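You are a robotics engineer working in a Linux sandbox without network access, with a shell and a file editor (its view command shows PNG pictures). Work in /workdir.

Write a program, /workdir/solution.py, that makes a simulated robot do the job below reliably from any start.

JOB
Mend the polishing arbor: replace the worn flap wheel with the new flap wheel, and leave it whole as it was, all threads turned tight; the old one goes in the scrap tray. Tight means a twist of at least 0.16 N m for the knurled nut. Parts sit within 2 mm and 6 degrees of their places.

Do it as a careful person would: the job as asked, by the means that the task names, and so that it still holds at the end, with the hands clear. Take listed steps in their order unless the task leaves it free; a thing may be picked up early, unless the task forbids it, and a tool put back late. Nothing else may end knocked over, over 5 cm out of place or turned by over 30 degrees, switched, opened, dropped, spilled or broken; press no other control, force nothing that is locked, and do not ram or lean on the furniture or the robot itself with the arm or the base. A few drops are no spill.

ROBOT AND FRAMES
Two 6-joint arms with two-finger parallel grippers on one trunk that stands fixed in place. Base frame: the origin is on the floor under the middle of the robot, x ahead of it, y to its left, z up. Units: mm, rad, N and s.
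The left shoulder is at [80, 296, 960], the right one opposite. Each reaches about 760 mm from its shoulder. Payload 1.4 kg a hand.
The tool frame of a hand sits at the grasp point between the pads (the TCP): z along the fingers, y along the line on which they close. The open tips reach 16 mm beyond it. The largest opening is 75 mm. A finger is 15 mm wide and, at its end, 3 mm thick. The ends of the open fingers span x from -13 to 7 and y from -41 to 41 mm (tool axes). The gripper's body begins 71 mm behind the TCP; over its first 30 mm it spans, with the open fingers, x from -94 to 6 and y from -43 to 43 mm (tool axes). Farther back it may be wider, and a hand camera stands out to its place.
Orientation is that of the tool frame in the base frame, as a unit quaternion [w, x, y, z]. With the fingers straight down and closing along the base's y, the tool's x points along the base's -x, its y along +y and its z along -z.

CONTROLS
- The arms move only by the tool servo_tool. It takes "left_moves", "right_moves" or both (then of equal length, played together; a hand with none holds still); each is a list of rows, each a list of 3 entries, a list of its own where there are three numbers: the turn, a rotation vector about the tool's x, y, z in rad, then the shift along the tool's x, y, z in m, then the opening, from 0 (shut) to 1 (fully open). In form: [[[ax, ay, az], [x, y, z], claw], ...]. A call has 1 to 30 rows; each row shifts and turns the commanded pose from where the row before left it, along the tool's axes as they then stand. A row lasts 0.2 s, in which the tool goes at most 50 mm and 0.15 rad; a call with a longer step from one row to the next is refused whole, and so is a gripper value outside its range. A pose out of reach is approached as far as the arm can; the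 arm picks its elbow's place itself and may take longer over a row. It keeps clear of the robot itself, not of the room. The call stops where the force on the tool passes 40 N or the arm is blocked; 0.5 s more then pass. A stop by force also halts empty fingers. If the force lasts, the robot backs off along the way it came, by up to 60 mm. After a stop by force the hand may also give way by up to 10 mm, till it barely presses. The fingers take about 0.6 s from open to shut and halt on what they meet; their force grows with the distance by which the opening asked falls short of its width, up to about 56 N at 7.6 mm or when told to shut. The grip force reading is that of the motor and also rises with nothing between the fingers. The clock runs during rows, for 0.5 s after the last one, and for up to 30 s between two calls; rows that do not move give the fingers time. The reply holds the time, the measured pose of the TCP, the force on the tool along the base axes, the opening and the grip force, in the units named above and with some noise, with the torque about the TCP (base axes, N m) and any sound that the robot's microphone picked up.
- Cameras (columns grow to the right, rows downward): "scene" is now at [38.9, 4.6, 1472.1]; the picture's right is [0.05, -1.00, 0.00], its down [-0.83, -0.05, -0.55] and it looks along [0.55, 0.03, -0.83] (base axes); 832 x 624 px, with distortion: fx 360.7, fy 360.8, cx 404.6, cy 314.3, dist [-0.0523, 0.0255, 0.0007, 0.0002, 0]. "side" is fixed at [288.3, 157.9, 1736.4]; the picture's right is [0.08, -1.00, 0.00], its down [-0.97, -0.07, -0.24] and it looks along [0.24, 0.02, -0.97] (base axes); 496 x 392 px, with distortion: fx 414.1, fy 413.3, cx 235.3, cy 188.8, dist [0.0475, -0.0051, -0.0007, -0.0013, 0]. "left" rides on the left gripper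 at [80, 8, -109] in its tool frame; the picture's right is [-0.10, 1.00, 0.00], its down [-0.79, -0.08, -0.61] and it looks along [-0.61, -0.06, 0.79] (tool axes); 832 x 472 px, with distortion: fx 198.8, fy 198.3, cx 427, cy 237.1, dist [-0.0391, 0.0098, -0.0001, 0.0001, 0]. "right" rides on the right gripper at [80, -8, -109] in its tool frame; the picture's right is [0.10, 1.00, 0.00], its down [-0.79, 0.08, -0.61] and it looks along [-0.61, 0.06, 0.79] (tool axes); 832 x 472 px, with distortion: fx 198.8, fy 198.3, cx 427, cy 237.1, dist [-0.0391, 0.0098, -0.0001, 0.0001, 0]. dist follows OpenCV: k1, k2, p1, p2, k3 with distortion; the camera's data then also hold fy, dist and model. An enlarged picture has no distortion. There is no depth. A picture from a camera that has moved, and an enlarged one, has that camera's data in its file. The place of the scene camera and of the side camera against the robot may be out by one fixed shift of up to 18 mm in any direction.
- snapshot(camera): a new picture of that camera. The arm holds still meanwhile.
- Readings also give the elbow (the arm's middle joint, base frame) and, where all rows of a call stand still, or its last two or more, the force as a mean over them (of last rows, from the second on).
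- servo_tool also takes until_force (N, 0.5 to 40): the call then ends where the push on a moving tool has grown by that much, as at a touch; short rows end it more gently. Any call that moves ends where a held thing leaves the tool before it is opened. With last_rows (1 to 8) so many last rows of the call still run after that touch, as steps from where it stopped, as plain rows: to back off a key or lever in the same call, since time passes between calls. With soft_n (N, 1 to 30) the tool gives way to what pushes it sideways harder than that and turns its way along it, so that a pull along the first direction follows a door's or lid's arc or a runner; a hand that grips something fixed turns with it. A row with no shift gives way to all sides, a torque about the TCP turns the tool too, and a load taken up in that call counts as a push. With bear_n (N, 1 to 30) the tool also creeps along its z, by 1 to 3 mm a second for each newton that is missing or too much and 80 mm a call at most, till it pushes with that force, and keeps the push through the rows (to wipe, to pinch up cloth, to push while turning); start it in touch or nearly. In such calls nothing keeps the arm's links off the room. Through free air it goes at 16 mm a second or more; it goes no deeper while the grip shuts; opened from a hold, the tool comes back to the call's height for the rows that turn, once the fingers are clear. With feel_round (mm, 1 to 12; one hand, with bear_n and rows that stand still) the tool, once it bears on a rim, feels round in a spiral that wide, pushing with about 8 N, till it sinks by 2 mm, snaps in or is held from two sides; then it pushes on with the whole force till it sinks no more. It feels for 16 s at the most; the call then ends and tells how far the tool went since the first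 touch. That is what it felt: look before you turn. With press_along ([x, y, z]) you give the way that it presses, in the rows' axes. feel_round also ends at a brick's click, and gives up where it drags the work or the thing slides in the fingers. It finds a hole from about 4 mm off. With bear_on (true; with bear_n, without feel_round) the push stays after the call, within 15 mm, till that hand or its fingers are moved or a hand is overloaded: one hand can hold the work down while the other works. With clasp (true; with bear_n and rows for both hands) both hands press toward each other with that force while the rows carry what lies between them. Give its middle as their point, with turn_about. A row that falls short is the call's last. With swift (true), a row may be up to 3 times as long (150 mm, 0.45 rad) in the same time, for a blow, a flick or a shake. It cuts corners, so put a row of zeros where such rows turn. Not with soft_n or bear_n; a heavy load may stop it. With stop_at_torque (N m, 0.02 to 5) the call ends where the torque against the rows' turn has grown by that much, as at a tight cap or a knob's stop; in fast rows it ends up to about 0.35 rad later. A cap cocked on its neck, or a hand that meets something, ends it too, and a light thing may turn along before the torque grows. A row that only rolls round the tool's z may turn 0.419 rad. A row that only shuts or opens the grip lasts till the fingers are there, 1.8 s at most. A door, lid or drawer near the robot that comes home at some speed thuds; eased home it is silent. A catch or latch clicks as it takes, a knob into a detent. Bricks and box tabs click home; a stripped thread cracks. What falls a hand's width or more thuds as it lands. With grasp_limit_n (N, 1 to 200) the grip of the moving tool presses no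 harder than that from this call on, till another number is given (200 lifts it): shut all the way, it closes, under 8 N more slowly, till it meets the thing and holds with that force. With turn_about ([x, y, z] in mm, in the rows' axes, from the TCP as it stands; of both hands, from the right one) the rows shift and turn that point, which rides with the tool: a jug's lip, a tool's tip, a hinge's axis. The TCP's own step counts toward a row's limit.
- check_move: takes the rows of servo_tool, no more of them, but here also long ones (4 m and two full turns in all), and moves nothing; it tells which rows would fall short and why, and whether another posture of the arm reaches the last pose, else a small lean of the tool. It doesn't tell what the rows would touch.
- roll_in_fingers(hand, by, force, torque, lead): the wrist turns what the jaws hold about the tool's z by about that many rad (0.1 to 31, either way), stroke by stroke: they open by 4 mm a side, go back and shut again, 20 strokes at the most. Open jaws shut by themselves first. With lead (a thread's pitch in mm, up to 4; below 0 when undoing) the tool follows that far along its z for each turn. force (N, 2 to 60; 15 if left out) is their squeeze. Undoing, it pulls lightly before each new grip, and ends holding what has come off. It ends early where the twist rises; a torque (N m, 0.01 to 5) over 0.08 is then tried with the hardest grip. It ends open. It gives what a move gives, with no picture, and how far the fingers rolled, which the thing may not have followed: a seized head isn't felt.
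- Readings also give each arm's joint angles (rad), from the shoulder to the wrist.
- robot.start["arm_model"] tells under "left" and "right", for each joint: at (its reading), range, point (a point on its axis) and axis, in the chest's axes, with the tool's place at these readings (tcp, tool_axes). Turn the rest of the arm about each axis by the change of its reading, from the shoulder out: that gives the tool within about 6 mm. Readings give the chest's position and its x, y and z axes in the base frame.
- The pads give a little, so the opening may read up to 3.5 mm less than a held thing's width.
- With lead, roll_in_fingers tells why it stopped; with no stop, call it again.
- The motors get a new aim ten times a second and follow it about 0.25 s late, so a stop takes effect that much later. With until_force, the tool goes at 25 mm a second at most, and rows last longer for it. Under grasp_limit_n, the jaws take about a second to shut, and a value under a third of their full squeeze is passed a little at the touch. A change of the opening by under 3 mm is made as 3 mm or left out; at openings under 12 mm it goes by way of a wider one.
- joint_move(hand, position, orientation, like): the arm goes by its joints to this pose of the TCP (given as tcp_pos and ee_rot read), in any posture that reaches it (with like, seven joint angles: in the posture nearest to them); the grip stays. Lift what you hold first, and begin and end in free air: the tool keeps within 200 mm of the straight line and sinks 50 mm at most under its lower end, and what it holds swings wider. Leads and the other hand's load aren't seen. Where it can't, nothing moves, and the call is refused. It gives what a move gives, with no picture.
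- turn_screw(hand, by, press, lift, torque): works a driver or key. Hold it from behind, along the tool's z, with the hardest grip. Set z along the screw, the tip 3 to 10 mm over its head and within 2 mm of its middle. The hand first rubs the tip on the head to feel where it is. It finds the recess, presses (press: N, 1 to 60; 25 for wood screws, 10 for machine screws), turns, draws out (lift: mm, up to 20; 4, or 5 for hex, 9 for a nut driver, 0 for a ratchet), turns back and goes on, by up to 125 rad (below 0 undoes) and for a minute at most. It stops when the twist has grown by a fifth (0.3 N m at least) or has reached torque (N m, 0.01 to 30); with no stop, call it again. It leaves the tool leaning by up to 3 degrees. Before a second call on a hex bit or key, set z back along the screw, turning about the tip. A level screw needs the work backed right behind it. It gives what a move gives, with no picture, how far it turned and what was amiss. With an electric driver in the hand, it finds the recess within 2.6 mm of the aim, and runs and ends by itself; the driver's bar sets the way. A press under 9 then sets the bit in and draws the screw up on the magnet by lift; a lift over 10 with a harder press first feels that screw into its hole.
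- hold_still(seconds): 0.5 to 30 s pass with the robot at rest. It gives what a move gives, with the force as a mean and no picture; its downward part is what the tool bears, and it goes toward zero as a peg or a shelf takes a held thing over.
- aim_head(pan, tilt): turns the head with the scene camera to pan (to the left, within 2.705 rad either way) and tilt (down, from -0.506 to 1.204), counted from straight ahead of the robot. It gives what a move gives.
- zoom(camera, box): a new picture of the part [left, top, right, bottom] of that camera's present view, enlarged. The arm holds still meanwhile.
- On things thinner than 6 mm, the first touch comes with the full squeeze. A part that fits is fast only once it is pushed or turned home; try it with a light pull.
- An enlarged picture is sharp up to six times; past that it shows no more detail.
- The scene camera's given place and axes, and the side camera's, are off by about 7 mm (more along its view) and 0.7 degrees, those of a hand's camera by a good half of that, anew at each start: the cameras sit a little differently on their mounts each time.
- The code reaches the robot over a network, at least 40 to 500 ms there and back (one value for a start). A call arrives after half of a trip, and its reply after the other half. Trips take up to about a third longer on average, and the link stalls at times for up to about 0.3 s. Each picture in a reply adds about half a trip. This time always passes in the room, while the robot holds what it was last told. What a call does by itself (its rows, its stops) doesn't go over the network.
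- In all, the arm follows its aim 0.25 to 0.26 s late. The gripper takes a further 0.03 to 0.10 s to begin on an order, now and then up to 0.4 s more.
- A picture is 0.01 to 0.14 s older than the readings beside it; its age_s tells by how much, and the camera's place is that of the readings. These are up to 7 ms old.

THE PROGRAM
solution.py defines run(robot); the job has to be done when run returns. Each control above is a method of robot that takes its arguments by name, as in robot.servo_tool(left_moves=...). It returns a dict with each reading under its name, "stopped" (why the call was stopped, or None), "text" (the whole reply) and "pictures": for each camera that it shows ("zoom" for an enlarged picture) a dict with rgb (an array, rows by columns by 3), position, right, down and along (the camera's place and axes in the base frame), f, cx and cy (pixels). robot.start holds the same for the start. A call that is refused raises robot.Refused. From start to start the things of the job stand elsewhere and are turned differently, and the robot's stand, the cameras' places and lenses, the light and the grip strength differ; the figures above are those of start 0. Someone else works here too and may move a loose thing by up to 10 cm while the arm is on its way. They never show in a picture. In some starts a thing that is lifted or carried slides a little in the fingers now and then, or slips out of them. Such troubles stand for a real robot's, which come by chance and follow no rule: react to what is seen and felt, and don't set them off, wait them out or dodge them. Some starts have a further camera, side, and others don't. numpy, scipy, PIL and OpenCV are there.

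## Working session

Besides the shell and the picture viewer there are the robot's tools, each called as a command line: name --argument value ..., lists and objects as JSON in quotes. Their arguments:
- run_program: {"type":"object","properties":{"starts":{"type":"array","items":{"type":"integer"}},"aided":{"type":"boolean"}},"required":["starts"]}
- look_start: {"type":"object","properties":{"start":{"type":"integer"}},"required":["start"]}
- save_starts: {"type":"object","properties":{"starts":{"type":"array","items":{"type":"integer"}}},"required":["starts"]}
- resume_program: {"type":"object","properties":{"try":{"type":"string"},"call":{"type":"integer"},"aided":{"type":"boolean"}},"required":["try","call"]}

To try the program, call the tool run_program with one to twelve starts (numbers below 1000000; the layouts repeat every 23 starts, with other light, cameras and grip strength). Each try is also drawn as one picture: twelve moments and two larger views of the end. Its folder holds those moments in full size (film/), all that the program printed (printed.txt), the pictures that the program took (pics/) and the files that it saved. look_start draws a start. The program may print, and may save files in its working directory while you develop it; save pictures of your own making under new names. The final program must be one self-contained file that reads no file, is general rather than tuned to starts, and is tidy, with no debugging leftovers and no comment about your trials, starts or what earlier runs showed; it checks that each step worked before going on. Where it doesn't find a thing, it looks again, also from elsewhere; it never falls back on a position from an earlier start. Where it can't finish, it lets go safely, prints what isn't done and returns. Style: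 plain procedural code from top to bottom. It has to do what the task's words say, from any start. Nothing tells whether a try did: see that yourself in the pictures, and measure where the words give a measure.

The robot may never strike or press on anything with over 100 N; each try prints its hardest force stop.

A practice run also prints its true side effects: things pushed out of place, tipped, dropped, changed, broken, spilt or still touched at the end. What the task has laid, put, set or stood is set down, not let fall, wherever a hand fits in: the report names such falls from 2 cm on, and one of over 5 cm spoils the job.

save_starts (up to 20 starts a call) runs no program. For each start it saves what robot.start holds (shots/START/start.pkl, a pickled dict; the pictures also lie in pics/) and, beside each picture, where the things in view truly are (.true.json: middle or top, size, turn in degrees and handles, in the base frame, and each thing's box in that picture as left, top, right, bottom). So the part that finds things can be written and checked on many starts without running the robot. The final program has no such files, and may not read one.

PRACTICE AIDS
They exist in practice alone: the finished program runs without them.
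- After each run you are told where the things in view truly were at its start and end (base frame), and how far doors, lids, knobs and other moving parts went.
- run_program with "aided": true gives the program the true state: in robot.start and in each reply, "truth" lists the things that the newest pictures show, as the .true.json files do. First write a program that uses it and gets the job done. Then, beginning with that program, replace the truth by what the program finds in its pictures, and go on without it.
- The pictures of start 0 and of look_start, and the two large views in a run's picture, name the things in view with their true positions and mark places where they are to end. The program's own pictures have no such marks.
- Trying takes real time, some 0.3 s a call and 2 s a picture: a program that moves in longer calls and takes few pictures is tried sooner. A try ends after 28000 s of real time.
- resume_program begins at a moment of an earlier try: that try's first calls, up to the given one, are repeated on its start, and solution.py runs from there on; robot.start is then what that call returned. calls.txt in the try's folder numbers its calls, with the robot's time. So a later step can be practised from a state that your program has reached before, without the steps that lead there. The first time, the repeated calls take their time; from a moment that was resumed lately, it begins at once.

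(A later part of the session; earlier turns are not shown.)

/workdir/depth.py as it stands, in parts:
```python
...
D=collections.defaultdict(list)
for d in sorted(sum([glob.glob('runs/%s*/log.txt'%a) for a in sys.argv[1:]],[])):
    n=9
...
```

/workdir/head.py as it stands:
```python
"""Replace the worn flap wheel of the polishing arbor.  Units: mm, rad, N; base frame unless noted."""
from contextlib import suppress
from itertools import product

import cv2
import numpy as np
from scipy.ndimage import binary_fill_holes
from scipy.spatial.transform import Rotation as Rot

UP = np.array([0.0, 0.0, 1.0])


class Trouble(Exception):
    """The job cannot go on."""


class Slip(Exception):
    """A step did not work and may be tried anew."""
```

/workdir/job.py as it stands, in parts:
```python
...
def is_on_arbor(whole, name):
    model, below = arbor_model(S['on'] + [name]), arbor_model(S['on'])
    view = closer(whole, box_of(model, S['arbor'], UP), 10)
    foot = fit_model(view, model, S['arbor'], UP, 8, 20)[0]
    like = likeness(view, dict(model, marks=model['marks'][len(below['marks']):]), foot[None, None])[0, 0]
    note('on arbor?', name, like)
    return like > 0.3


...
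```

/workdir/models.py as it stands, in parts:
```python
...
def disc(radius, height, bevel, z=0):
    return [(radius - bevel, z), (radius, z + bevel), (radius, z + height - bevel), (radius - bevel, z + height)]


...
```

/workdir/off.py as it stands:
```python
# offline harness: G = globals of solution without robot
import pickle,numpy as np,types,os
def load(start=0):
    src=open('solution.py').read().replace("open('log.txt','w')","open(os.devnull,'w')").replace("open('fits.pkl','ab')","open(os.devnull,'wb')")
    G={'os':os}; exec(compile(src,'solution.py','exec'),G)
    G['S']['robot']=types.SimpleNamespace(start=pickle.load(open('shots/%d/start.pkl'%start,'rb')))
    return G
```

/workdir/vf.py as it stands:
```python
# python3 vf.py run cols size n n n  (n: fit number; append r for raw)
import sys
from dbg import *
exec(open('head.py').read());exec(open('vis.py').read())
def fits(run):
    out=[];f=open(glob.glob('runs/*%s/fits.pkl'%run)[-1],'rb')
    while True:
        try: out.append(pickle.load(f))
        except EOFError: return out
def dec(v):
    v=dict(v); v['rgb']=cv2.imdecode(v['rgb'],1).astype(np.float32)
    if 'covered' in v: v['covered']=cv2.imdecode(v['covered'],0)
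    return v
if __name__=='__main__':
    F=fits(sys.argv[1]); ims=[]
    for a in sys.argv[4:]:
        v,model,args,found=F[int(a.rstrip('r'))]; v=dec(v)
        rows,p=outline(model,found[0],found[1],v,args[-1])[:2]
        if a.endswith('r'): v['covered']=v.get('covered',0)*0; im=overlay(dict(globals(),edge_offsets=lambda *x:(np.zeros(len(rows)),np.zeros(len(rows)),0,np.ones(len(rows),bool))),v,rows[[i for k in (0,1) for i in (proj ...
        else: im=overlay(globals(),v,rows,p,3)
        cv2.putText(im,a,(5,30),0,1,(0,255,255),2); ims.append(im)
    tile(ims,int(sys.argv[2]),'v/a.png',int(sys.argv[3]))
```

View /workdir/v/a.png

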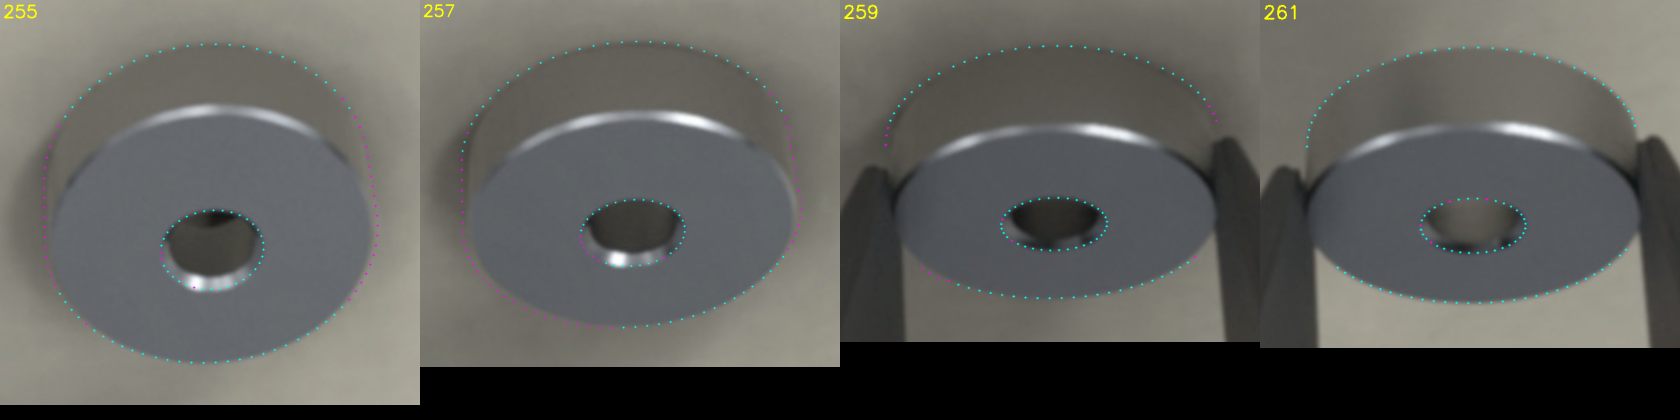

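```bash
cd /workdir && cat > t14.py <<'E'
from vf import *
import off,re
G=off.load(); G['keep']=lambda *a:0
G['PAINTS'].update(cool=(-1.5,0,1.5))
base=G['PARTS']['flange']; disc=G['disc']
var={'old':base,'any19.7':dict(base,rings=base['rings']+[(19.7,10.7,'any')]),'cool':dict(base,rings=base['rings']+[(19.7,10.7,'cool')]),
 'toponly':dict(base,hulls=[(disc(20,11,.6),None)],rings=base['rings']+[(19.8,10.6,'cool')]),
 'coolhull':dict(base,hulls=[(disc(20,11,.6),'cool')],rings=base['rings']+[(19.7,10.7,'cool')]),
 'dark':dict(base,hulls=[(disc(20,11,.6),'dark')],rings=base['rings']+[(19.7,10.7,'cool')])}
R={k:[] for k in var}
for d in sorted(glob.glob('runs/022*')+glob.glob('runs/019*')):
    L=open(d+'/log.txt').read(); i=L.rfind('PICK left flange'); seg=L[i:L.index('\n',L.index('held flange',L.index('PUT ON flange',i)))]
    hs=[m.start() for m in re.finditer('held flange',seg)]
    num=lambda t:int(re.findall(r'fit#(\d+)',t)[-1])
    k2=num(seg[:seg.index('truth flange')]); k3=num(seg[:hs[0]]); k4=num(seg[:hs[1]])
    F=fits(d.split('/')[1])
    V=[dec(F[k][0]) for k in (k2,k3,k4)]
    for n,m in var.items():
        o=[]
        for v,k in zip(V,(k2,k3,k4)):
            f=G['fit_model'](v,m,F[k-1][2][0],F[k-1][2][1],9,7,.08); f=G['fit_model'](v,m,*f[:2],0,4,.08); o.append(f)
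        dist=[np.linalg.norm(f[0]-v['at']) for f,v in zip(o,V)]
        ref=np.linalg.norm(F[k4][3][0]-V[2]['at'])
        R[n].append([(o[0][0]-o[1][0])[2]-(dist[1]-ref)*-.5,dist[1]-ref,dist[2]-ref]+[f[2] for f in o])
for n,r in R.items(): r=np.array(r); print(n,'mean',r.mean(0),'sd',r.std(0),'min',r.min(0))
E
python3 t14.py
```

```text
old mean [-1.99 -2.55  0.    0.82  0.91  0.97] sd [1.99 2.68 0.01 0.1  0.06 0.02] min [-5.55 -6.67 -0.02  0.62  0.82  0.93]
any19.7 mean [-1.23 -1.68 -0.02  0.77  0.86  0.88] sd [1.9  1.68 0.77 0.05 0.08 0.05] min [-4.47 -4.   -1.27  0.66  0.62  0.81]
cool mean [-2.53 -2.65  0.3   0.76  0.79  0.82] sd [2.3  2.44 0.1  0.03 0.05 0.06] min [-5.81 -6.13  0.15  0.7   0.67  0.64]
toponly mean [-2.08 -2.03 -2.01  0.82  0.85  0.83] sd [0.83 0.74 1.5  0.07 0.09 0.09] min [-3.98 -3.81 -4.33  0.66  0.62  0.63]
coolhull mean [-2.15 -1.45 -1.19  0.59  0.61  0.63] sd [0.81 0.96 1.48 0.05 0.07 0.1 ] min [-4.59 -3.09 -3.49  0.46  0.36  0.42]
dark mean [-4.19 -5.21  0.37  0.7   0.79  0.79] sd [0.7  0.55 0.12 0.03 0.06 0.09] min [-5.44 -6.16  0.19  0.65  0.64  0.5 ]
```

```bash
cd /workdir && cat > t15.py <<'E'
import off,numpy as np
G=off.load(); S=G['S']; UP=G['UP']; np.set_printoptions(precision=2,suppress=True)
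L=G['new_hand']('left'); print(L['range'].T, L['zero'])
for x,y in ((380,300),(450,300),(520,300),(600,300),(400,100),(500,100)):
    foot=np.array([x,y,740.]); print(x,y)
    for sw in (0,.4,.8,1.2,1.57,-.8,-1.2,-1.57,2.0,2.4):
        ok=[t for t in np.arange(-.7,1.01,.1) if G['in_reach'](L,(foot+22*UP,G['leaning'](G['heading'](L,foot)+sw,t)),0.6)]
        print('  %.1f:%s'%(sw,'%.1f..%.1f'%(min(ok),max(ok)) if ok else '-'),end='')
    print()
E
python3 t15.py
```

```text
[[-2.58 -1.54  0.03 -1.54  0.03 -2.06]
 [ 3.02  2.06  3.05  1.54  3.11  2.06]] [0.18 0.09 1.64 1.4  1.56 0.18]
380 300
  0.0:-0.5..1.0  0.4:-0.6..1.0  0.8:-0.7..1.0  1.2:-0.7..1.0  1.6:-0.7..0.8  -0.8:-0.7..1.0  -1.2:-0.7..1.0  -1.6:-0.7..0.8  2.0:-0.7..0.1  2.4:-
450 300
  0.0:-0.3..1.0  0.4:-0.3..1.0  0.8:-0.5..1.0  1.2:-0.7..1.0  1.6:-0.7..0.8  -0.8:-0.5..1.0  -1.2:-0.7..1.0  -1.6:-0.7..0.8  2.0:-0.7..0.1  2.4:-
520 300
  0.0:-0.0..1.0  0.4:-0.1..1.0  0.8:-0.1..1.0  1.2:-0.4..1.0  1.6:-0.7..0.9  -0.8:-0.1..1.0  -1.2:-0.4..1.0  -1.6:-0.7..0.9  2.0:-0.7..0.1  2.4:-
600 300
  0.0:0.3..1.0  0.4:0.3..1.0  0.8:0.3..1.0  1.2:0.4..1.0  1.6:-  -0.8:0.3..1.0  -1.2:0.4..1.0  -1.6:-  2.0:-0.7..-0.0  2.4:-
400 100
  0.0:-0.3..1.0  0.4:-0.3..1.0  0.8:-0.4..1.0  1.2:-0.7..1.0  1.6:-0.7..0.8  -0.8:-0.4..1.0  -1.2:-0.7..1.0  -1.6:-0.7..0.8  2.0:-0.7..0.1  2.4:-
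500 100
  0.0:0.1..1.0  0.4:-0.0..1.0  0.8:-0.0..1.0  1.2:-0.2..1.0  1.6:-0.7..0.9  -0.8:-0.0..1.0  -1.2:-0.2..1.0  -1.6:-0.7..0.9  2.0:-0.7..0.1  2.4:-
```

```bash
cd /workdir && wc -l head.py vis.py models.py arm.py eyes.py scene.py dev.py job.py solution.py && cat build.sh && cat job.py
```

```text
    20 head.py
   194 vis.py
    39 models.py
   206 arm.py
    69 eyes.py
   129 scene.py
    26 dev.py
   694 job.py
  1381 solution.py
  2758 total
#!/bin/bash
cat head.py vis.py <(echo; echo) models.py <(echo; echo) arm.py eyes.py scene.py dev.py "$@" > solution.py; python3 -m py_compile solution.py
# ---------------------------------------------------------------- getting about

# Balls (x, y, z, radius in the tool frame) that cover the open fingers, the gripper's body and the camera.
BALLS = np.array([[0, 40, 8, 9], [0, -40, 8, 9], [-12, 42, -18, 16], [-12, -42, -18, 16],
                  [-20, 42, -50, 24], [-20, -42, -50, 24],
                  [-20, 25, -95, 32], [-20, -25, -95, 32], [-70, 25, -95, 32], [-70, -25, -95, 32],
                  [85, 0, -118, 32], [45, 0, -135, 28]], float)
TILTS = (0.44, 0.52, 0.61, 0.7, 0.78, 0.87, 0.95)
HOVER = 52.0
BODY_FRONT = 264.0  # the least x at which the robot's body leaves room for a wrist


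def grasp_pose(foot, tips, yaw, tilt):
    """The pose with the pads on either side of an upright axis and the fingertips so far above its foot."""
    out = np.array([np.cos(yaw), np.sin(yaw), 0])
    return foot + (tips + 15 * np.cos(tilt) + 7 * np.sin(tilt)) * UP - 9 * np.sin(tilt) * out, leaning(yaw, tilt)


def holding_pose(hand, foot, yaw):
    """The pose that has the held part upright with its foot at a place."""
    _, grip, axis = hand['held']
    rot = leaning(yaw, np.arctan2(-axis[0], -axis[2]))
    rot = turn(np.cross(rot @ axis, UP)) @ rot
    return foot - rot @ grip, rot


def held_pose(hand):
    here, facing = pose_of(hand)
    return here + facing @ hand['held'][1], facing @ hand['held'][2]


def arbor_pose(height, swing=0.0):
    return grasp_pose(S['arbor'], height, S['yaw'] + swing, S['tilt'])


def standing(but=None):
    """The solids of the arbor and of the parts that lie about."""
    solids = solids_of(arbor_model(S['on']), S['arbor'], UP)
    for name, foot in S['lying'].items():
        solids += solids_of(PARTS[name], foot, UP) * (name != but)
    return solids


def posts(but=None):
    """What is in the way, as upright posts: x, y, radius and top."""
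    rim = tray_corners(S['tray'])[4:]
    rim = np.concatenate([np.linspace(a, b, 10) for a, b in zip(rim, np.roll(rim, 1, 0))])
    return np.array([[*foot[:2], radius + 1, foot[2] + height] for foot, _, radius, height in standing(but)]
                    + [[x, y, 2, z] for x, y, z in rim])


def room(hand, pose, things):
    """The least gap between these posts and the hand with what it holds."""
    def gaps(points):
        return np.linalg.norm(points[:, None, :2] - things[:, :2], axis=2) - things[:, 2], points[:, 2:] - things[:, 3]
    beside, above = gaps(pose[0] + BALLS[:, :3] @ pose[1].T)
    least = (np.hypot(np.maximum(beside, 0), np.maximum(above, 0)) - BALLS[:, 3:]).min()
    if hand['held']:
        beside, above = gaps((pose[0] + pose[1] @ hand['held'][1])[None])
        least = min(least, np.maximum(beside - PARTS[hand['held'][0]]['width'] / 2, above).min())
    return least


def bare_at(point):
    cell = np.clip(np.rint((point - GRID[0, 0])[:2] / CELL).astype(int), 0, np.subtract(GRID.shape[:2], 1))
    return S['bare'][cell[0], cell[1]]


def choose_lean(hand, foot, pose_at, tilts=(None,), but=None, strain=True):
    """The yaw and tilt in which the hand best gets down to a foot on the table, or None."""
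    things, options = posts(but), []
    for swing in np.arange(-8, 9) * 0.14:
        yaw = heading(hand, foot) + swing
        crowded = sum(bare_at(foot + turn(yaw * UP) @ [0, side, 0]) == 0 for side in (-58, -46, 46, 58))
        options += [(abs(swing - S['side']) + 0.26 * rank + 0.2 * crowded, yaw, tilt) for rank, tilt in enumerate(tilts)]
    for gap, bend in [(20, 0.85), (12, 0.7), (6, 0.55)][:1 + 2 * strain]:
        for _, yaw, tilt in sorted(options):
            pose = pose_at(yaw, tilt)
            wrist, camera = pose[0] + [[-44, 0, -200], [97, 0, -96]] @ pose[1].T
            if (wrist[0] > BODY_FRONT + gap and camera[2] > foot[2] + gap / 2 and room(hand, pose, things) > gap
                    and in_reach(hand, pose, bend) and in_reach(hand, raised(pose, HOVER + 8), bend - 0.12)):
                return yaw, tilt
    return None


def lean_to_pick(hand, name, foot, least=0.0, strain=True):
    return choose_lean(hand, foot, lambda *lean: grasp_pose(foot, PARTS[name]['tips'], *lean),
                       [tilt for tilt in TILTS + (0.3, 0.15, 0.0) if tilt >= least], name, strain)


def lean_to_place(hand, foot, strain=True):
    return choose_lean(hand, foot, lambda yaw, _: holding_pose(hand, foot, yaw), strain=strain)


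def overhead(hand, pose, level):
    """A pose above another at a level, drawn in toward the shoulder as far as the reach demands."""
    pose = raised(pose, max(level - pose[0][2], 0))
    inward = unit((hand['points'][0] - pose[0]) * [1, 1, 0])
    for _ in range(10):
        if in_reach(hand, pose, 0.55):
            break
        pose = pose[0] + 6 * inward, pose[1]
    return pose


def travel(hand, goal):
    """Go to a pose: straight where the way is clear, else over the top of the arbor."""
    for other in S['hands']:
        if other is not hand:
            rest(other)
    start, things = pose_of(hand), posts()
    least = min(15, room(hand, start, things), room(hand, goal, things)) - 3
    for level in (0, TABLE + SHAFT + 55, TABLE + SHAFT + 85, TABLE + SHAFT + 115):
        way = [start, overhead(hand, start, level), overhead(hand, goal, level), goal]
        if all(room(hand, pose, things) > least for a, b in zip(way, way[1:]) for pose in between(a, b, 10)):
            break
    glide(hand, *way[1:], step=28)


def rest_pose(hand, swing=0.0):
    side = np.sign(hand['points'][0][1])
    return np.array([230, 470 * side, 1040.0]), leaning((0.78 - swing) * side, 0.3)


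def rest(hand):
    """Take the hand out of the way and out of the scene camera's view."""
    if hand['resting']:
        return
    if hand['read'][0][2] < TABLE + SHAFT + 100:
        glide(hand, overhead(hand, pose_of(hand), TABLE + SHAFT + 85), step=28)
    glide(hand, rest_pose(hand), step=42)
    rebase(hand)
    hand['resting'] = True


# ---------------------------------------------------------------- surveying

def table_views():
    """Whole pictures of the table: from the head, turned three ways, then from each hand."""
    robot = S['robot']
    for pan in (0.1, 0.45, -0.3):
        robot.aim_head(pan=pan, tilt=1.0)
        view = make_view(robot.snapshot(camera='scene')['pictures']['scene'])
        yield toned(dict(view, camera='scene', at=view['at'] + S['offset']))
    for hand in S['hands']:
        glide(hand, rest_pose(hand, 1.0))
        height, width = hand['whole']['rgb'].shape[:2]
        view = make_view(robot.zoom(camera=hand['name'], box=[0, 0, width, height])['pictures']['zoom'])
        yield toned(dict(mounted(hand, view), camera=hand['name']))
        rest(hand)


def is_on_arbor(whole, name):
    model, below = arbor_model(S['on'] + [name]), arbor_model(S['on'])
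    view = closer(whole, box_of(model, S['arbor'], UP), 10)
    foot = fit_model(view, model, S['arbor'], UP, 8, 20)[0]
    like = likeness(view, dict(model, marks=model['marks'][len(below['marks']):]), foot[None, None])[0, 0]
    note('on arbor?', name, like)
    return like > 0.3


def survey(lost=None, trusted=False):
    """Find the arbor, the tray, the loose parts, one that was lost, and the bare table.

    With trusted, the hand has just seen the arbor, which tells how far off the scene camera is."""
    for hand in S['hands']:
        rest(hand)
    if lost in S['on']:
        S['on'].remove(lost)
    missing = ['arbor', 'tray'] + sorted({*S['lying'], lost} - {None})
    S['lying'], mapped = {}, False
    for whole in table_views():
        if 'arbor' in missing:
            for names in [S['on']] + [S['on'] + [lost]] * bool(lost):
                foot = spot_thing(whole, arbor_model(names), 0.33)
                if foot is not None:
                    break
            else:
                continue
            off = (S['arbor'] - foot) * [1, 1, 0]
            if trusted and whole['camera'] == 'scene' and np.linalg.norm(S['offset'] + off) < 45:
                S['offset'], whole['at'], foot = S['offset'] + off, whole['at'] + off, foot + off
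            S['arbor'] = foot
            missing.remove('arbor')
        if not mapped:
            S['bare'], mapped = bare_table(whole), True
        for name in missing[:]:
            found = spot_tray(whole) if name == 'tray' else spot_part(whole, name, standing())
            if found is not None and name == 'tray':
                S['tray'] = found
            elif found is not None:
                S['lying'][name] = found
            elif name == lost and name in next_on_arbor() and is_on_arbor(whole, name):
                S['on'].append(name)
            else:
                continue
            missing.remove(name)
        if not missing:
            note('SURVEY', S['arbor'], S['tray'], S['lying'], S['on'], 'offset', S['offset'], 't', NOW[0])
            return
    raise Trouble('not found: ' + ', '.join(missing))


def next_on_arbor():
    """The parts whose seat is the top of what is on the arbor."""
    top = max([52] + [PARTS[name]['seat'] + PARTS[name]['height'] for name in S['on']])
    return [name for name in PARTS if PARTS[name]['seat'] == top]


# ---------------------------------------------------------------- seeing with the hand

def sight(hand, model, foot):
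    """The place near a foot at which the hand's camera best shows a thing's tones."""
    view = toned(hand_view(hand, box_of(model, foot, UP), 75), foot + 2 * AROUND)
    scores = likeness(view, model, foot + AROUND)
    note('sight', AROUND.reshape(-1, 3)[scores.argmax()], scores.max())
    if scores.max() < 0.25:
        raise Slip('a thing is not where it was')
    return foot + AROUND.reshape(-1, 3)[scores.argmax()]


def locate(hand, model, foot, sure, enough, others=()):
    """Find an upright thing near a place, and from its lean the hand's skew; gives its foot and the view."""
    here, facing = pose_of(hand)
    half = model['hulls'][-1][0][-1][1] / 2
    fits = []
    for near in (sure, False):
        guess = foot if near else sight(hand, model, foot)
        view = hand_view(hand, box_of(model, guess, UP), 28 if near else 38, 4.5)
        for lean in ([0, 0, 0], [0, 0.06, 0], [0, -0.06, 0], [0, 0, 0.07], [0, 0, -0.07]):
            axis = turn(facing @ lean) @ UP
            found = fit_model(view, model, guess + half * (UP - axis), axis, *((6, 6) if near else (10, 16)), 0.08, others)
            fits.append((*fit_model(view, model, *found[:2], 0, 4, 0.08, others), view))
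            if fits[-1][2] > enough:
                break
        if fits[-1][2] > enough:
            break
    foot, axis, share, view = max(fits, key=lambda found: found[2])
    if share < 0.85 * enough or axis[2] < 0.98 or abs(foot[2] - TABLE) > 28:
        raise Slip('a thing is not where it was')
    fix = turn(np.cross(axis, UP))
    hand['skew'] = fix @ hand['skew']
    return here + fix @ (foot - here), mounted(hand, view)


def see_arbor(hand, sure=True):
    """Find the arbor anew, and the nut's rise on it."""
    others = solids_of(PARTS[hand['held'][0]], *held_pose(hand)) if hand['held'] else []
    model = arbor_model([name for name in S['on'] if name != 'nut'])
    if 'nut' in S['on']:
        model['hulls'].append((disc(15.5, 17, 1, PARTS['nut']['seat'] + S['rise'] - 1), None))
    S['arbor'], view = locate(hand, model, S['arbor'], sure, 0.66, others)
    S['skew'] = hand['skew']
    note('arbor', S['arbor'], 'skew', np.degrees(angle_between(np.eye(3), hand['skew'])))
    if 'nut' in S['on']:
        seat = S['arbor'] + PARTS['nut']['seat'] * UP
        mirrored = [(seat, UP, 17, S['rise'] + 3)]
        nut, _, share = fit_model(view, PARTS['nut'], seat + S['rise'] * UP, UP, 5, 1.5, 0, mirrored)
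        rise = np.linalg.lstsq(np.c_[UP, nut + 16 * UP - view['at']], nut - seat, rcond=None)[0][0]
        note('nut rise', rise, 'off', nut - seat - rise * UP, share)
        if share > 0.55 and -1 < rise < THREAD + 3:
            S['rise'] = rise


def see_held(hand):
    """Find how the held part sits in the fingers."""
    name, (here, facing), (foot, axis) = hand['held'][0], pose_of(hand), held_pose(hand)
    view = hand_view(hand, box_of(PARTS[name], foot, axis), 25, 3.5)
    fits = []
    for pitch in (0, 0.13, -0.13, 0.26, -0.26, 0.4, -0.4):
        rot = turn(facing[:, 1] * pitch)
        found = fit_model(view, PARTS[name], here + rot @ (foot - here), rot @ axis, 9, 7, 0.08)
        fits.append(fit_model(view, PARTS[name], *found[:2], 0, 4, 0.08))
        if fits[-1][2] > PARTS[name]['crisp']:
            break
    foot, axis, share = max(fits, key=lambda found: found[2])
    if share > 0.5 * PARTS[name]['crisp']:
        hand['held'] = name, facing.T @ (foot - here), facing.T @ axis
    note('held', *hand['held'], share)


# ---------------------------------------------------------------- on the table and in the tray

def shut_on(hand, name, foot):
    """Grip a part and check by the fingers' width that they have it."""
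    play(hand, [0.0])
    if not grips(hand, name):
        raise Slip('the fingers missed the %s' % name)
    here, facing = pose_of(hand)
    hand['held'] = name, facing.T @ (foot - here) * [1, 0, 1], facing.T @ UP
    see_held(hand)


def pick_up(hand, name, lean):
    part, foot = lying_model(name), S['lying'][name]
    note('PICK', hand['name'], name, lean, 't', NOW[0])
    play(hand, [1.0])
    travel(hand, grasp_pose(foot, HOVER + 8, *lean))
    find_fingers(hand)
    foot = locate(hand, part, foot, False, 0.8 * part['crisp'])[0]
    for _ in range(3):
        pose = grasp_pose(foot, part['tips'], *lean)
        if room(hand, pose, posts(name)) < 0 or not in_reach(hand, raised(pose, HOVER), 0.35):
            break
        glide(hand, grasp_pose(foot, part['height'] + 10, *lean))
        before, foot = foot, locate(hand, part, foot, False, 0.8 * part['crisp'])[0]
        tr(name)
        if np.linalg.norm(foot - before) < 6:
            settle(hand, grasp_pose(foot, part['tips'], *lean), 2)
            shut_on(hand, name, foot)
            del S['lying'][name]
            glide(hand, raised(pose_of(hand), HOVER))
            tr(name)
            return
    raise Slip('the %s does not lie as it seemed' % name)


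def set_down(hand, foot, yaw):
    """Lower the held part from above a place till it stands, and let go."""
    name = hand['held'][0]
    see_held(hand)
    pose = holding_pose(hand, foot, yaw)
    glide(hand, raised(pose, HOVER - 8), raised(pose, 12))
    for depth in (6, 14, 22, None):
        if depth is None or hand['read'][0][2] - pose[0][2] > 24:
            raise Slip('the %s does not come to stand' % name)
        glide(hand, raised(pose, -depth), step=6)
        if hand['read'][0][2] - pose[0][2] + depth > 5:
            break
    foot = held_pose(hand)[0]
    let_go(hand, min(1.0, (PARTS[name]['width'] + 18) / 75))
    S['lying'][name] = foot
    glide(hand, raised(pose_of(hand), HOVER + 8))
    note('PUT', name, foot, 't', NOW[0]); tr(name)


def choose_spot(hand, taker, least):
    """A bare place where this hand can set its part down and from which the taker can pick it up."""
    name, things = hand['held'][0], posts()
    spots = GRID[::3, ::3].reshape(-1, 3)
    gaps = (np.linalg.norm(spots[:, None, :2] - things[:, :2], axis=2) - things[:, 2]).min(1)
    gaps = np.minimum(gaps, S['bare'][::3, ::3].ravel())
    reach = np.max([np.linalg.norm((spots - h['points'][0])[:, :2], axis=1) for h in (hand, taker)], 0)
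    cost = (0.2 * np.linalg.norm(spots - S['arbor'], axis=1) + 2 * np.maximum(85 - gaps, 0)
            + 0.3 * np.maximum(reach - 450, 0) + 0.3 * np.maximum(300 - reach, 0))
    usable_spots = [k for k in cost.argsort() if gaps[k] > 44 and 230 < reach[k] < 600]
    for strain in (False, True):
        for spot in spots[usable_spots[:150]]:
            lean = lean_to_place(hand, spot, strain)
            if lean and lean_to_pick(taker, name, spot, least, strain):
                return spot, lean[0]
    raise Trouble('there is no place for the %s' % name)


def park(hand, taker, least):
    spot, yaw = choose_spot(hand, taker, least)
    travel(hand, holding_pose(hand, spot + HOVER * UP, yaw))
    set_down(hand, spot, yaw)


def in_tray(foot):
    return (abs(turn(-S['tray'][3] / 100 * UP) @ (foot - S['tray'][:3]))[:2] < TRAY[:2] - 18).all()


def tray_spots():
    """Places on the tray's floor, the middle first."""
    spots = [[0, 0, 4], [22, 0, 4], [-22, 0, 4], [22, 14, 4], [22, -14, 4], [-22, 14, 4], [-22, -14, 4]]
    return S['tray'][:3] + spots @ turn(S['tray'][3] / 100 * UP).T


def put_in_tray(hand):
    """Set the held part down in the tray; False where the hand does not get there."""
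    for _ in range(4):
        for strain, floor in product((False, hand is S['hands'][1] or S['tray'][1] > 0), tray_spots()):
            lean = lean_to_place(hand, floor, strain)
            if lean:
                break
        else:
            return False
        travel(hand, holding_pose(hand, floor + (HOVER + 8) * UP, lean[0]))
        view = hand_view(hand, tray_corners(S['tray']), 120)
        rim = np.int32(project(view, np.array(box_of(PARTS[hand['held'][0]], *held_pose(hand)))))
        cv2.fillConvexPoly(view['covered'], cv2.convexHull(rim), 1)
        tray = fit_tray(view, np.r_[S['tray'][:2], TABLE, S['tray'][3]], [0, 1, 2, 3])
        if tray is None:
            break
        shift, S['tray'] = (tray - S['tray'])[:3], tray
        tr('tray')
        if np.hypot(*shift[:2]) < 15:
            set_down(hand, floor + shift, lean[0])
            return True
    raise Slip('the tray is not where it was')


# ---------------------------------------------------------------- on the shaft

def plan_strokes(hand):
    """Choose the hand's lean at the arbor and the widest swing about it that the arm can make."""
    S['yaw'] = heading(hand, S['arbor'])
    options = [(2.2 * tilt - swing, swing, tilt) for swing in (1.05, 0.9, 0.75, 0.6, 0.45) for tilt in TILTS]
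    for _, S['swing'], S['tilt'] in sorted(options):
        if all(in_reach(hand, arbor_pose(SHAFT + 20, side * S['swing']), 0.9) for side in (-1, 0, 1)):
            return
    raise Trouble('the arbor is out of reach')


def meet_arbor(hand):
    """Bring the open hand over the arbor and find that."""
    plan_strokes(hand)
    hand['skew'], S['angle'] = S['skew'], 0.0
    play(hand, [1.0])
    travel(hand, grasp_pose(S['arbor'] - turn(S['yaw'] * UP) @ [30, 0, 0], SHAFT + 35, S['yaw'], S['tilt']))
    find_fingers(hand)
    see_arbor(hand, sure=False)


def seat_of(name):
    return PARTS[name]['seat'] + THREAD * (name == 'nut')


def take_off(hand, name):
    """Take the top part off the shaft."""
    note('TAKE', name, 't', NOW[0])
    meet_arbor(hand)
    glide(hand, arbor_pose(SHAFT + 20), arbor_pose(seat_of(name) + PARTS[name]['height'] + 5))
    see_arbor(hand)
    settle(hand, arbor_pose(seat_of(name) + PARTS[name]['tips']))
    shut_on(hand, name, S['arbor'] + seat_of(name) * UP)
    low = pose_of(hand)
    glide(hand, raised(low, 9), step=4)
    tr(name, 'arbor')
    if hand['read'][0][2] - low[0][2] < 4:
        S['threaded'] = name == 'nut'
        let_go(hand, 1.0)
        raise Slip('the %s does not lift' % name)
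    S['on'].remove(name)
    glide(hand, raised(low, SHAFT + 14 - seat_of(name)), step=7)
    tr(name, 'arbor')
    see_held(hand)


def thread_on(hand, over):
    """Bring the held part onto the tip of the shaft; over(height) is the pose that has its foot so high on it."""
    name = hand['held'][0]
    travel(hand, over(SHAFT + 20))
    see_arbor(hand, sure=False)
    for _ in range(4):
        for _ in range(4):
            see_held(hand)
            settle(hand, over(SHAFT + 6), 0.7, 2.5)
            see_arbor(hand)
            miss = held_pose(hand)[0] - S['arbor']
            note('miss', miss, np.degrees(held_pose(hand)[1][:2])); tr(name, 'arbor')
            if np.hypot(*miss[:2]) < 1.0:
                break
        ease(hand, over(SHAFT - 8), 1.5)
        see_arbor(hand)
        see_held(hand)
        miss = held_pose(hand)[0] - S['arbor']
        note('down', miss, np.degrees(held_pose(hand)[1][:2])); tr(name, 'arbor')
        if miss[2] < SHAFT - 3 and np.hypot(*miss[:2]) < 3:
            return
        glide(hand, over(SHAFT + 8))
    raise Slip('the %s does not go onto the shaft' % name)


def put_on(hand):
    """Set the held part on its seat; False where the hand does not get there as it holds it."""
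    name = hand['held'][0]
    note('PUT ON', name, 't', NOW[0])
    plan_strokes(hand)
    hand['skew'] = S['skew']

    def over(height):
        return holding_pose(hand, S['arbor'] + height * UP, S['yaw'])
    see_held(hand)
    if not (in_reach(hand, over(SHAFT + 20), 0.75) and in_reach(hand, over(seat_of(name)), 0.75)):
        return False
    thread_on(hand, over)
    seat = seat_of(name)
    if seat < SHAFT - 15:
        glide(hand, over(seat + 4), step=7)
        for depth in (3, 9, 15):
            ease(hand, over(seat - depth))
            if held_pose(hand)[0][2] < S['arbor'][2] + seat + 3:
                break
    tr(name, 'arbor')
    if held_pose(hand)[0][2] > S['arbor'][2] + seat + 8:
        raise Slip('the %s sticks on the shaft' % name)
    let_go(hand, 1.0)
    S['on'].append(name)
    glide(hand, raised(pose_of(hand), SHAFT + 15 - seat))
    see_arbor(hand)
    tr(name, 'arbor')
    return True


# ---------------------------------------------------------------- the nut

def swing_to(hand, goal, pose_at, force=0.0, before=(), step=0.13):
    angles = np.linspace(S['angle'], goal, int(abs(goal - S['angle']) / step) + 2)
    S['angle'] = goal
    play(hand, [*before, *leading(hand, [pose_at(angle) for angle in angles], force)])


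def gauge_strokes(hand, sides):
    """See from the middle and both ends of the swing how far the hand is off its readings; gives the nut's rise."""
    meet_arbor(hand)
    seen = []
    for side in sides:
        swing_to(hand, side * S['swing'], lambda angle: as_read(hand, arbor_pose(SHAFT + 18, angle)))
        see_arbor(hand, sure=False)
        seen.append(np.r_[S['arbor'], angle_between(np.eye(3), hand['skew']), S['rise']])
    S['gauge'] = np.polyfit(sides, np.array(seen)[:, :6], 2)
    return np.median(seen, 0)[6]


def start_stroke(hand):
    """Bring the open fingers to either side of the nut; gives for each angle of the swing the pose as it reads."""
    height = PARTS['nut']['seat'] + S['rise'] + PARTS['nut']['tips']
    settle(hand, arbor_pose(height, S['angle']), 2, 2)
    now = np.r_[S['arbor'], angle_between(np.eye(3), hand['skew'])] - np.polyval(S['gauge'], S['angle'] / S['swing'])

    def pose_at(angle):
        seen = now + np.polyval(S['gauge'], angle / S['swing'])
        position, rot = grasp_pose(seen[:3], height, S['yaw'] + angle, S['tilt'])
        return position, turn(-seen[3:]) @ rot
    return pose_at


def stroke(hand, goal, pose_at, force):
    """Turn the nut while pressing on it, which keeps the arbor from turning along."""
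    swing_to(hand, goal, pose_at, force, before=[0.0] * (hand['claw'] > 0))
    tr('nut', 'arbor')
    if not grips(hand, 'nut'):
        raise Slip('the fingers missed the nut')


def swing_back(hand, goal, pose_at):
    slack = aim_for(hand, joints_at(hand, pose_at(S['angle'])))
    swing_to(hand, goal, pose_at, before=[slack, slack, 0.62])
    see_arbor(hand)


def undo_nut(hand):
    """Turn the nut till it has risen by the length of its thread, and a good turn more."""
    rise = gauge_strokes(hand, (1, 0, -1))
    seated, spare = S.setdefault('seated', rise), 0.0
    for _ in range(70):
        pose_at = start_stroke(hand)
        stroke(hand, S['swing'], pose_at, 18 if S['rise'] - seated < 0.6 else 7)
        spare += 2 * S['swing'] * (S['rise'] - seated > THREAD - 1.6)
        S['rise'] = min(S['rise'] + 0.24 * 2 * S['swing'], THREAD + 1)
        swing_back(hand, 0.0 if spare > 7.5 else -S['swing'], pose_at)
        if spare > 7.5:
            S['threaded'] = False
            survey(trusted=True)
            return
    raise Trouble('the nut does not come undone')


def screw_nut(hand):
    """Run the nut down, and turn it on in short steps till the wrist twice feels it tight."""
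    note('SCREW t', NOW[0])
    gauge_strokes(hand, (-1, 0, 1))
    twists, dragged = [0.0], 0.0
    for _ in range(70):
        pose_at = start_stroke(hand)
        if S['rise'] - S['seated'] > 1.3:
            stroke(hand, -S['swing'], pose_at, 7)
            S['friction'].append(hand['moment'][2])
        while S['angle'] > -S['swing']:
            step = np.interp(twists[-1], [0.06, 0.12, TIGHT], [0.25, 0.12, 0.05])
            stroke(hand, max(S['angle'] - step, -S['swing']), pose_at, 20 if dragged < 0.7 else 27)
            twists.append(hand['moment'][2] - np.median(S['friction']))
            dragged += step * (twists[-1] > 0.14)
            note('twist', twists[-1], dragged)
            if min(twists[-2:]) > TIGHT or dragged > 1.4:
                swing_back(hand, S['angle'], pose_at)
                if np.median(twists[-3:]) < 0.75 * TIGHT or S['rise'] - S['seated'] > 1.3:
                    raise Trouble('the nut does not get tight')
                note('TIGHT t', NOW[0])
                return
        swing_back(hand, S['swing'], pose_at)
    raise Trouble('the nut does not run down its thread')


# ---------------------------------------------------------------- the job

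def recover(name):
    """Get the hands clear, and find everything anew."""
    for hand in S['hands']:
        if hand['held'] and grips(hand, name):
            hand['claw'] = 0.0
            S['lying'].pop(name, None)
        elif not hand['resting']:
            hand['held'] = None
            play(hand, [1.0])
    survey(None if any(hand['held'] for hand in S['hands']) else name)


def fetch(name, taker, least):
    """Take a part from where it is; if it can be, with the hand and the tilt that are needed where it is to go."""
    left = S['hands'][0]
    if name in S['on']:
        if name == 'nut' and S['threaded']:
            undo_nut(left)
        take_off(left, name)
        return left
    foot = S['lying'][name]
    nearest = sorted(S['hands'], key=lambda hand: np.linalg.norm(hand['points'][0] - foot))
    for hand, tilt in [(taker, least), (nearest[0], 0), (nearest[1], 0)]:
        lean = lean_to_pick(hand, name, foot, tilt)
        if lean:
            pick_up(hand, name, lean)
            return hand
    raise Trouble('the %s is out of reach' % name)


def tray_hand(name):
    """The hand that best gets down into the tray, and the tilt that it needs there."""
    nearest = sorted(S['hands'], key=lambda hand: np.linalg.norm(hand['points'][0] - S['tray'][:3]))
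    for hand, strain, floor in product(nearest, (False, True), tray_spots()):
        lean = lean_to_pick(hand, name, floor, TILTS[0], strain)
        if lean:
            return hand, lean[1]
    raise Trouble('the tray is out of reach')


def arrived(name, goal):
    if goal == 'arbor':
        return name in S['on']
    return name in S['lying'] and (goal == 'table' or in_tray(S['lying'][name]))


def bring(name, goal):
    """Bring a part to the table, the tray or the arbor, by way of the table where one grip does not do."""
    amiss = False
    for S['side'] in (0, 0, 0, 0.3, -0.3) * 3:
        try:
            if amiss:
                recover(name)
                amiss = False
            if arrived(name, goal):
                if name == 'nut' and goal == 'arbor':
                    screw_nut(S['hands'][0])
                return
            taker, least = tray_hand(name) if goal == 'tray' else (S['hands'][0], S.get('tilt', 0))
            hand = next((hand for hand in S['hands'] if hand['held']), None) or fetch(name, taker, least)
            if not (put_in_tray(hand) if goal == 'tray' else goal == 'arbor' and hand is taker and put_on(hand)):
                park(hand, taker, least)
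        except Slip as slip:
            note('SLIP', name, slip, 't', NOW[0]); tr(name, 'arbor')
            amiss = True
    raise Trouble('the %s does not get to the %s' % (name, goal))


def stand_down():
    """Set down what is held, open the hands and take them clear, each as far as that can be done."""
    for hand in S['hands']:
        with suppress(Slip, Trouble, S['robot'].Refused):
            if hand['held']:
                park(hand, hand, 0)
        with suppress(Slip, Trouble, S['robot'].Refused):
            if not hand['held']:
                play(hand, [1.0])
            rest(hand)


def run(robot):
    S.update(robot=robot, on=['worn wheel', 'fleece wheel', 'flange', 'nut'], lying={'new wheel': None}, rise=0.0,
             side=0, threaded=True, friction=[0.06], offset=np.zeros(3), arbor=np.zeros(3), skew=np.eye(3))
    steps = [('nut', 'table'), ('flange', 'table'), ('fleece wheel', 'table'), ('worn wheel', 'tray'),
             ('new wheel', 'arbor'), ('fleece wheel', 'arbor'), ('flange', 'arbor'), ('nut', 'arbor')]
    done = resume(); steps = steps[done:]
    if not done:
        S['hands'] = new_hand('left'), new_hand('right')
    try:
        if not done:
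            survey()
        while steps:
            bring(*steps[0])
            del steps[0]
            checkpoint(8 - len(steps))
        steps = [('worn wheel', 'tray')]
        survey()
        bring(*steps[0])
        for hand in S['hands']:
            rest(hand)
        note('DONE t', NOW[0])
    except (Slip, Trouble, robot.Refused) as trouble:
        note('TROUBLE', trouble, 't', NOW[0])
        stand_down()
        print('Stopped: %s. Not done: %s.' % (trouble, ', '.join('%s to the %s' % step for step in steps)))
```

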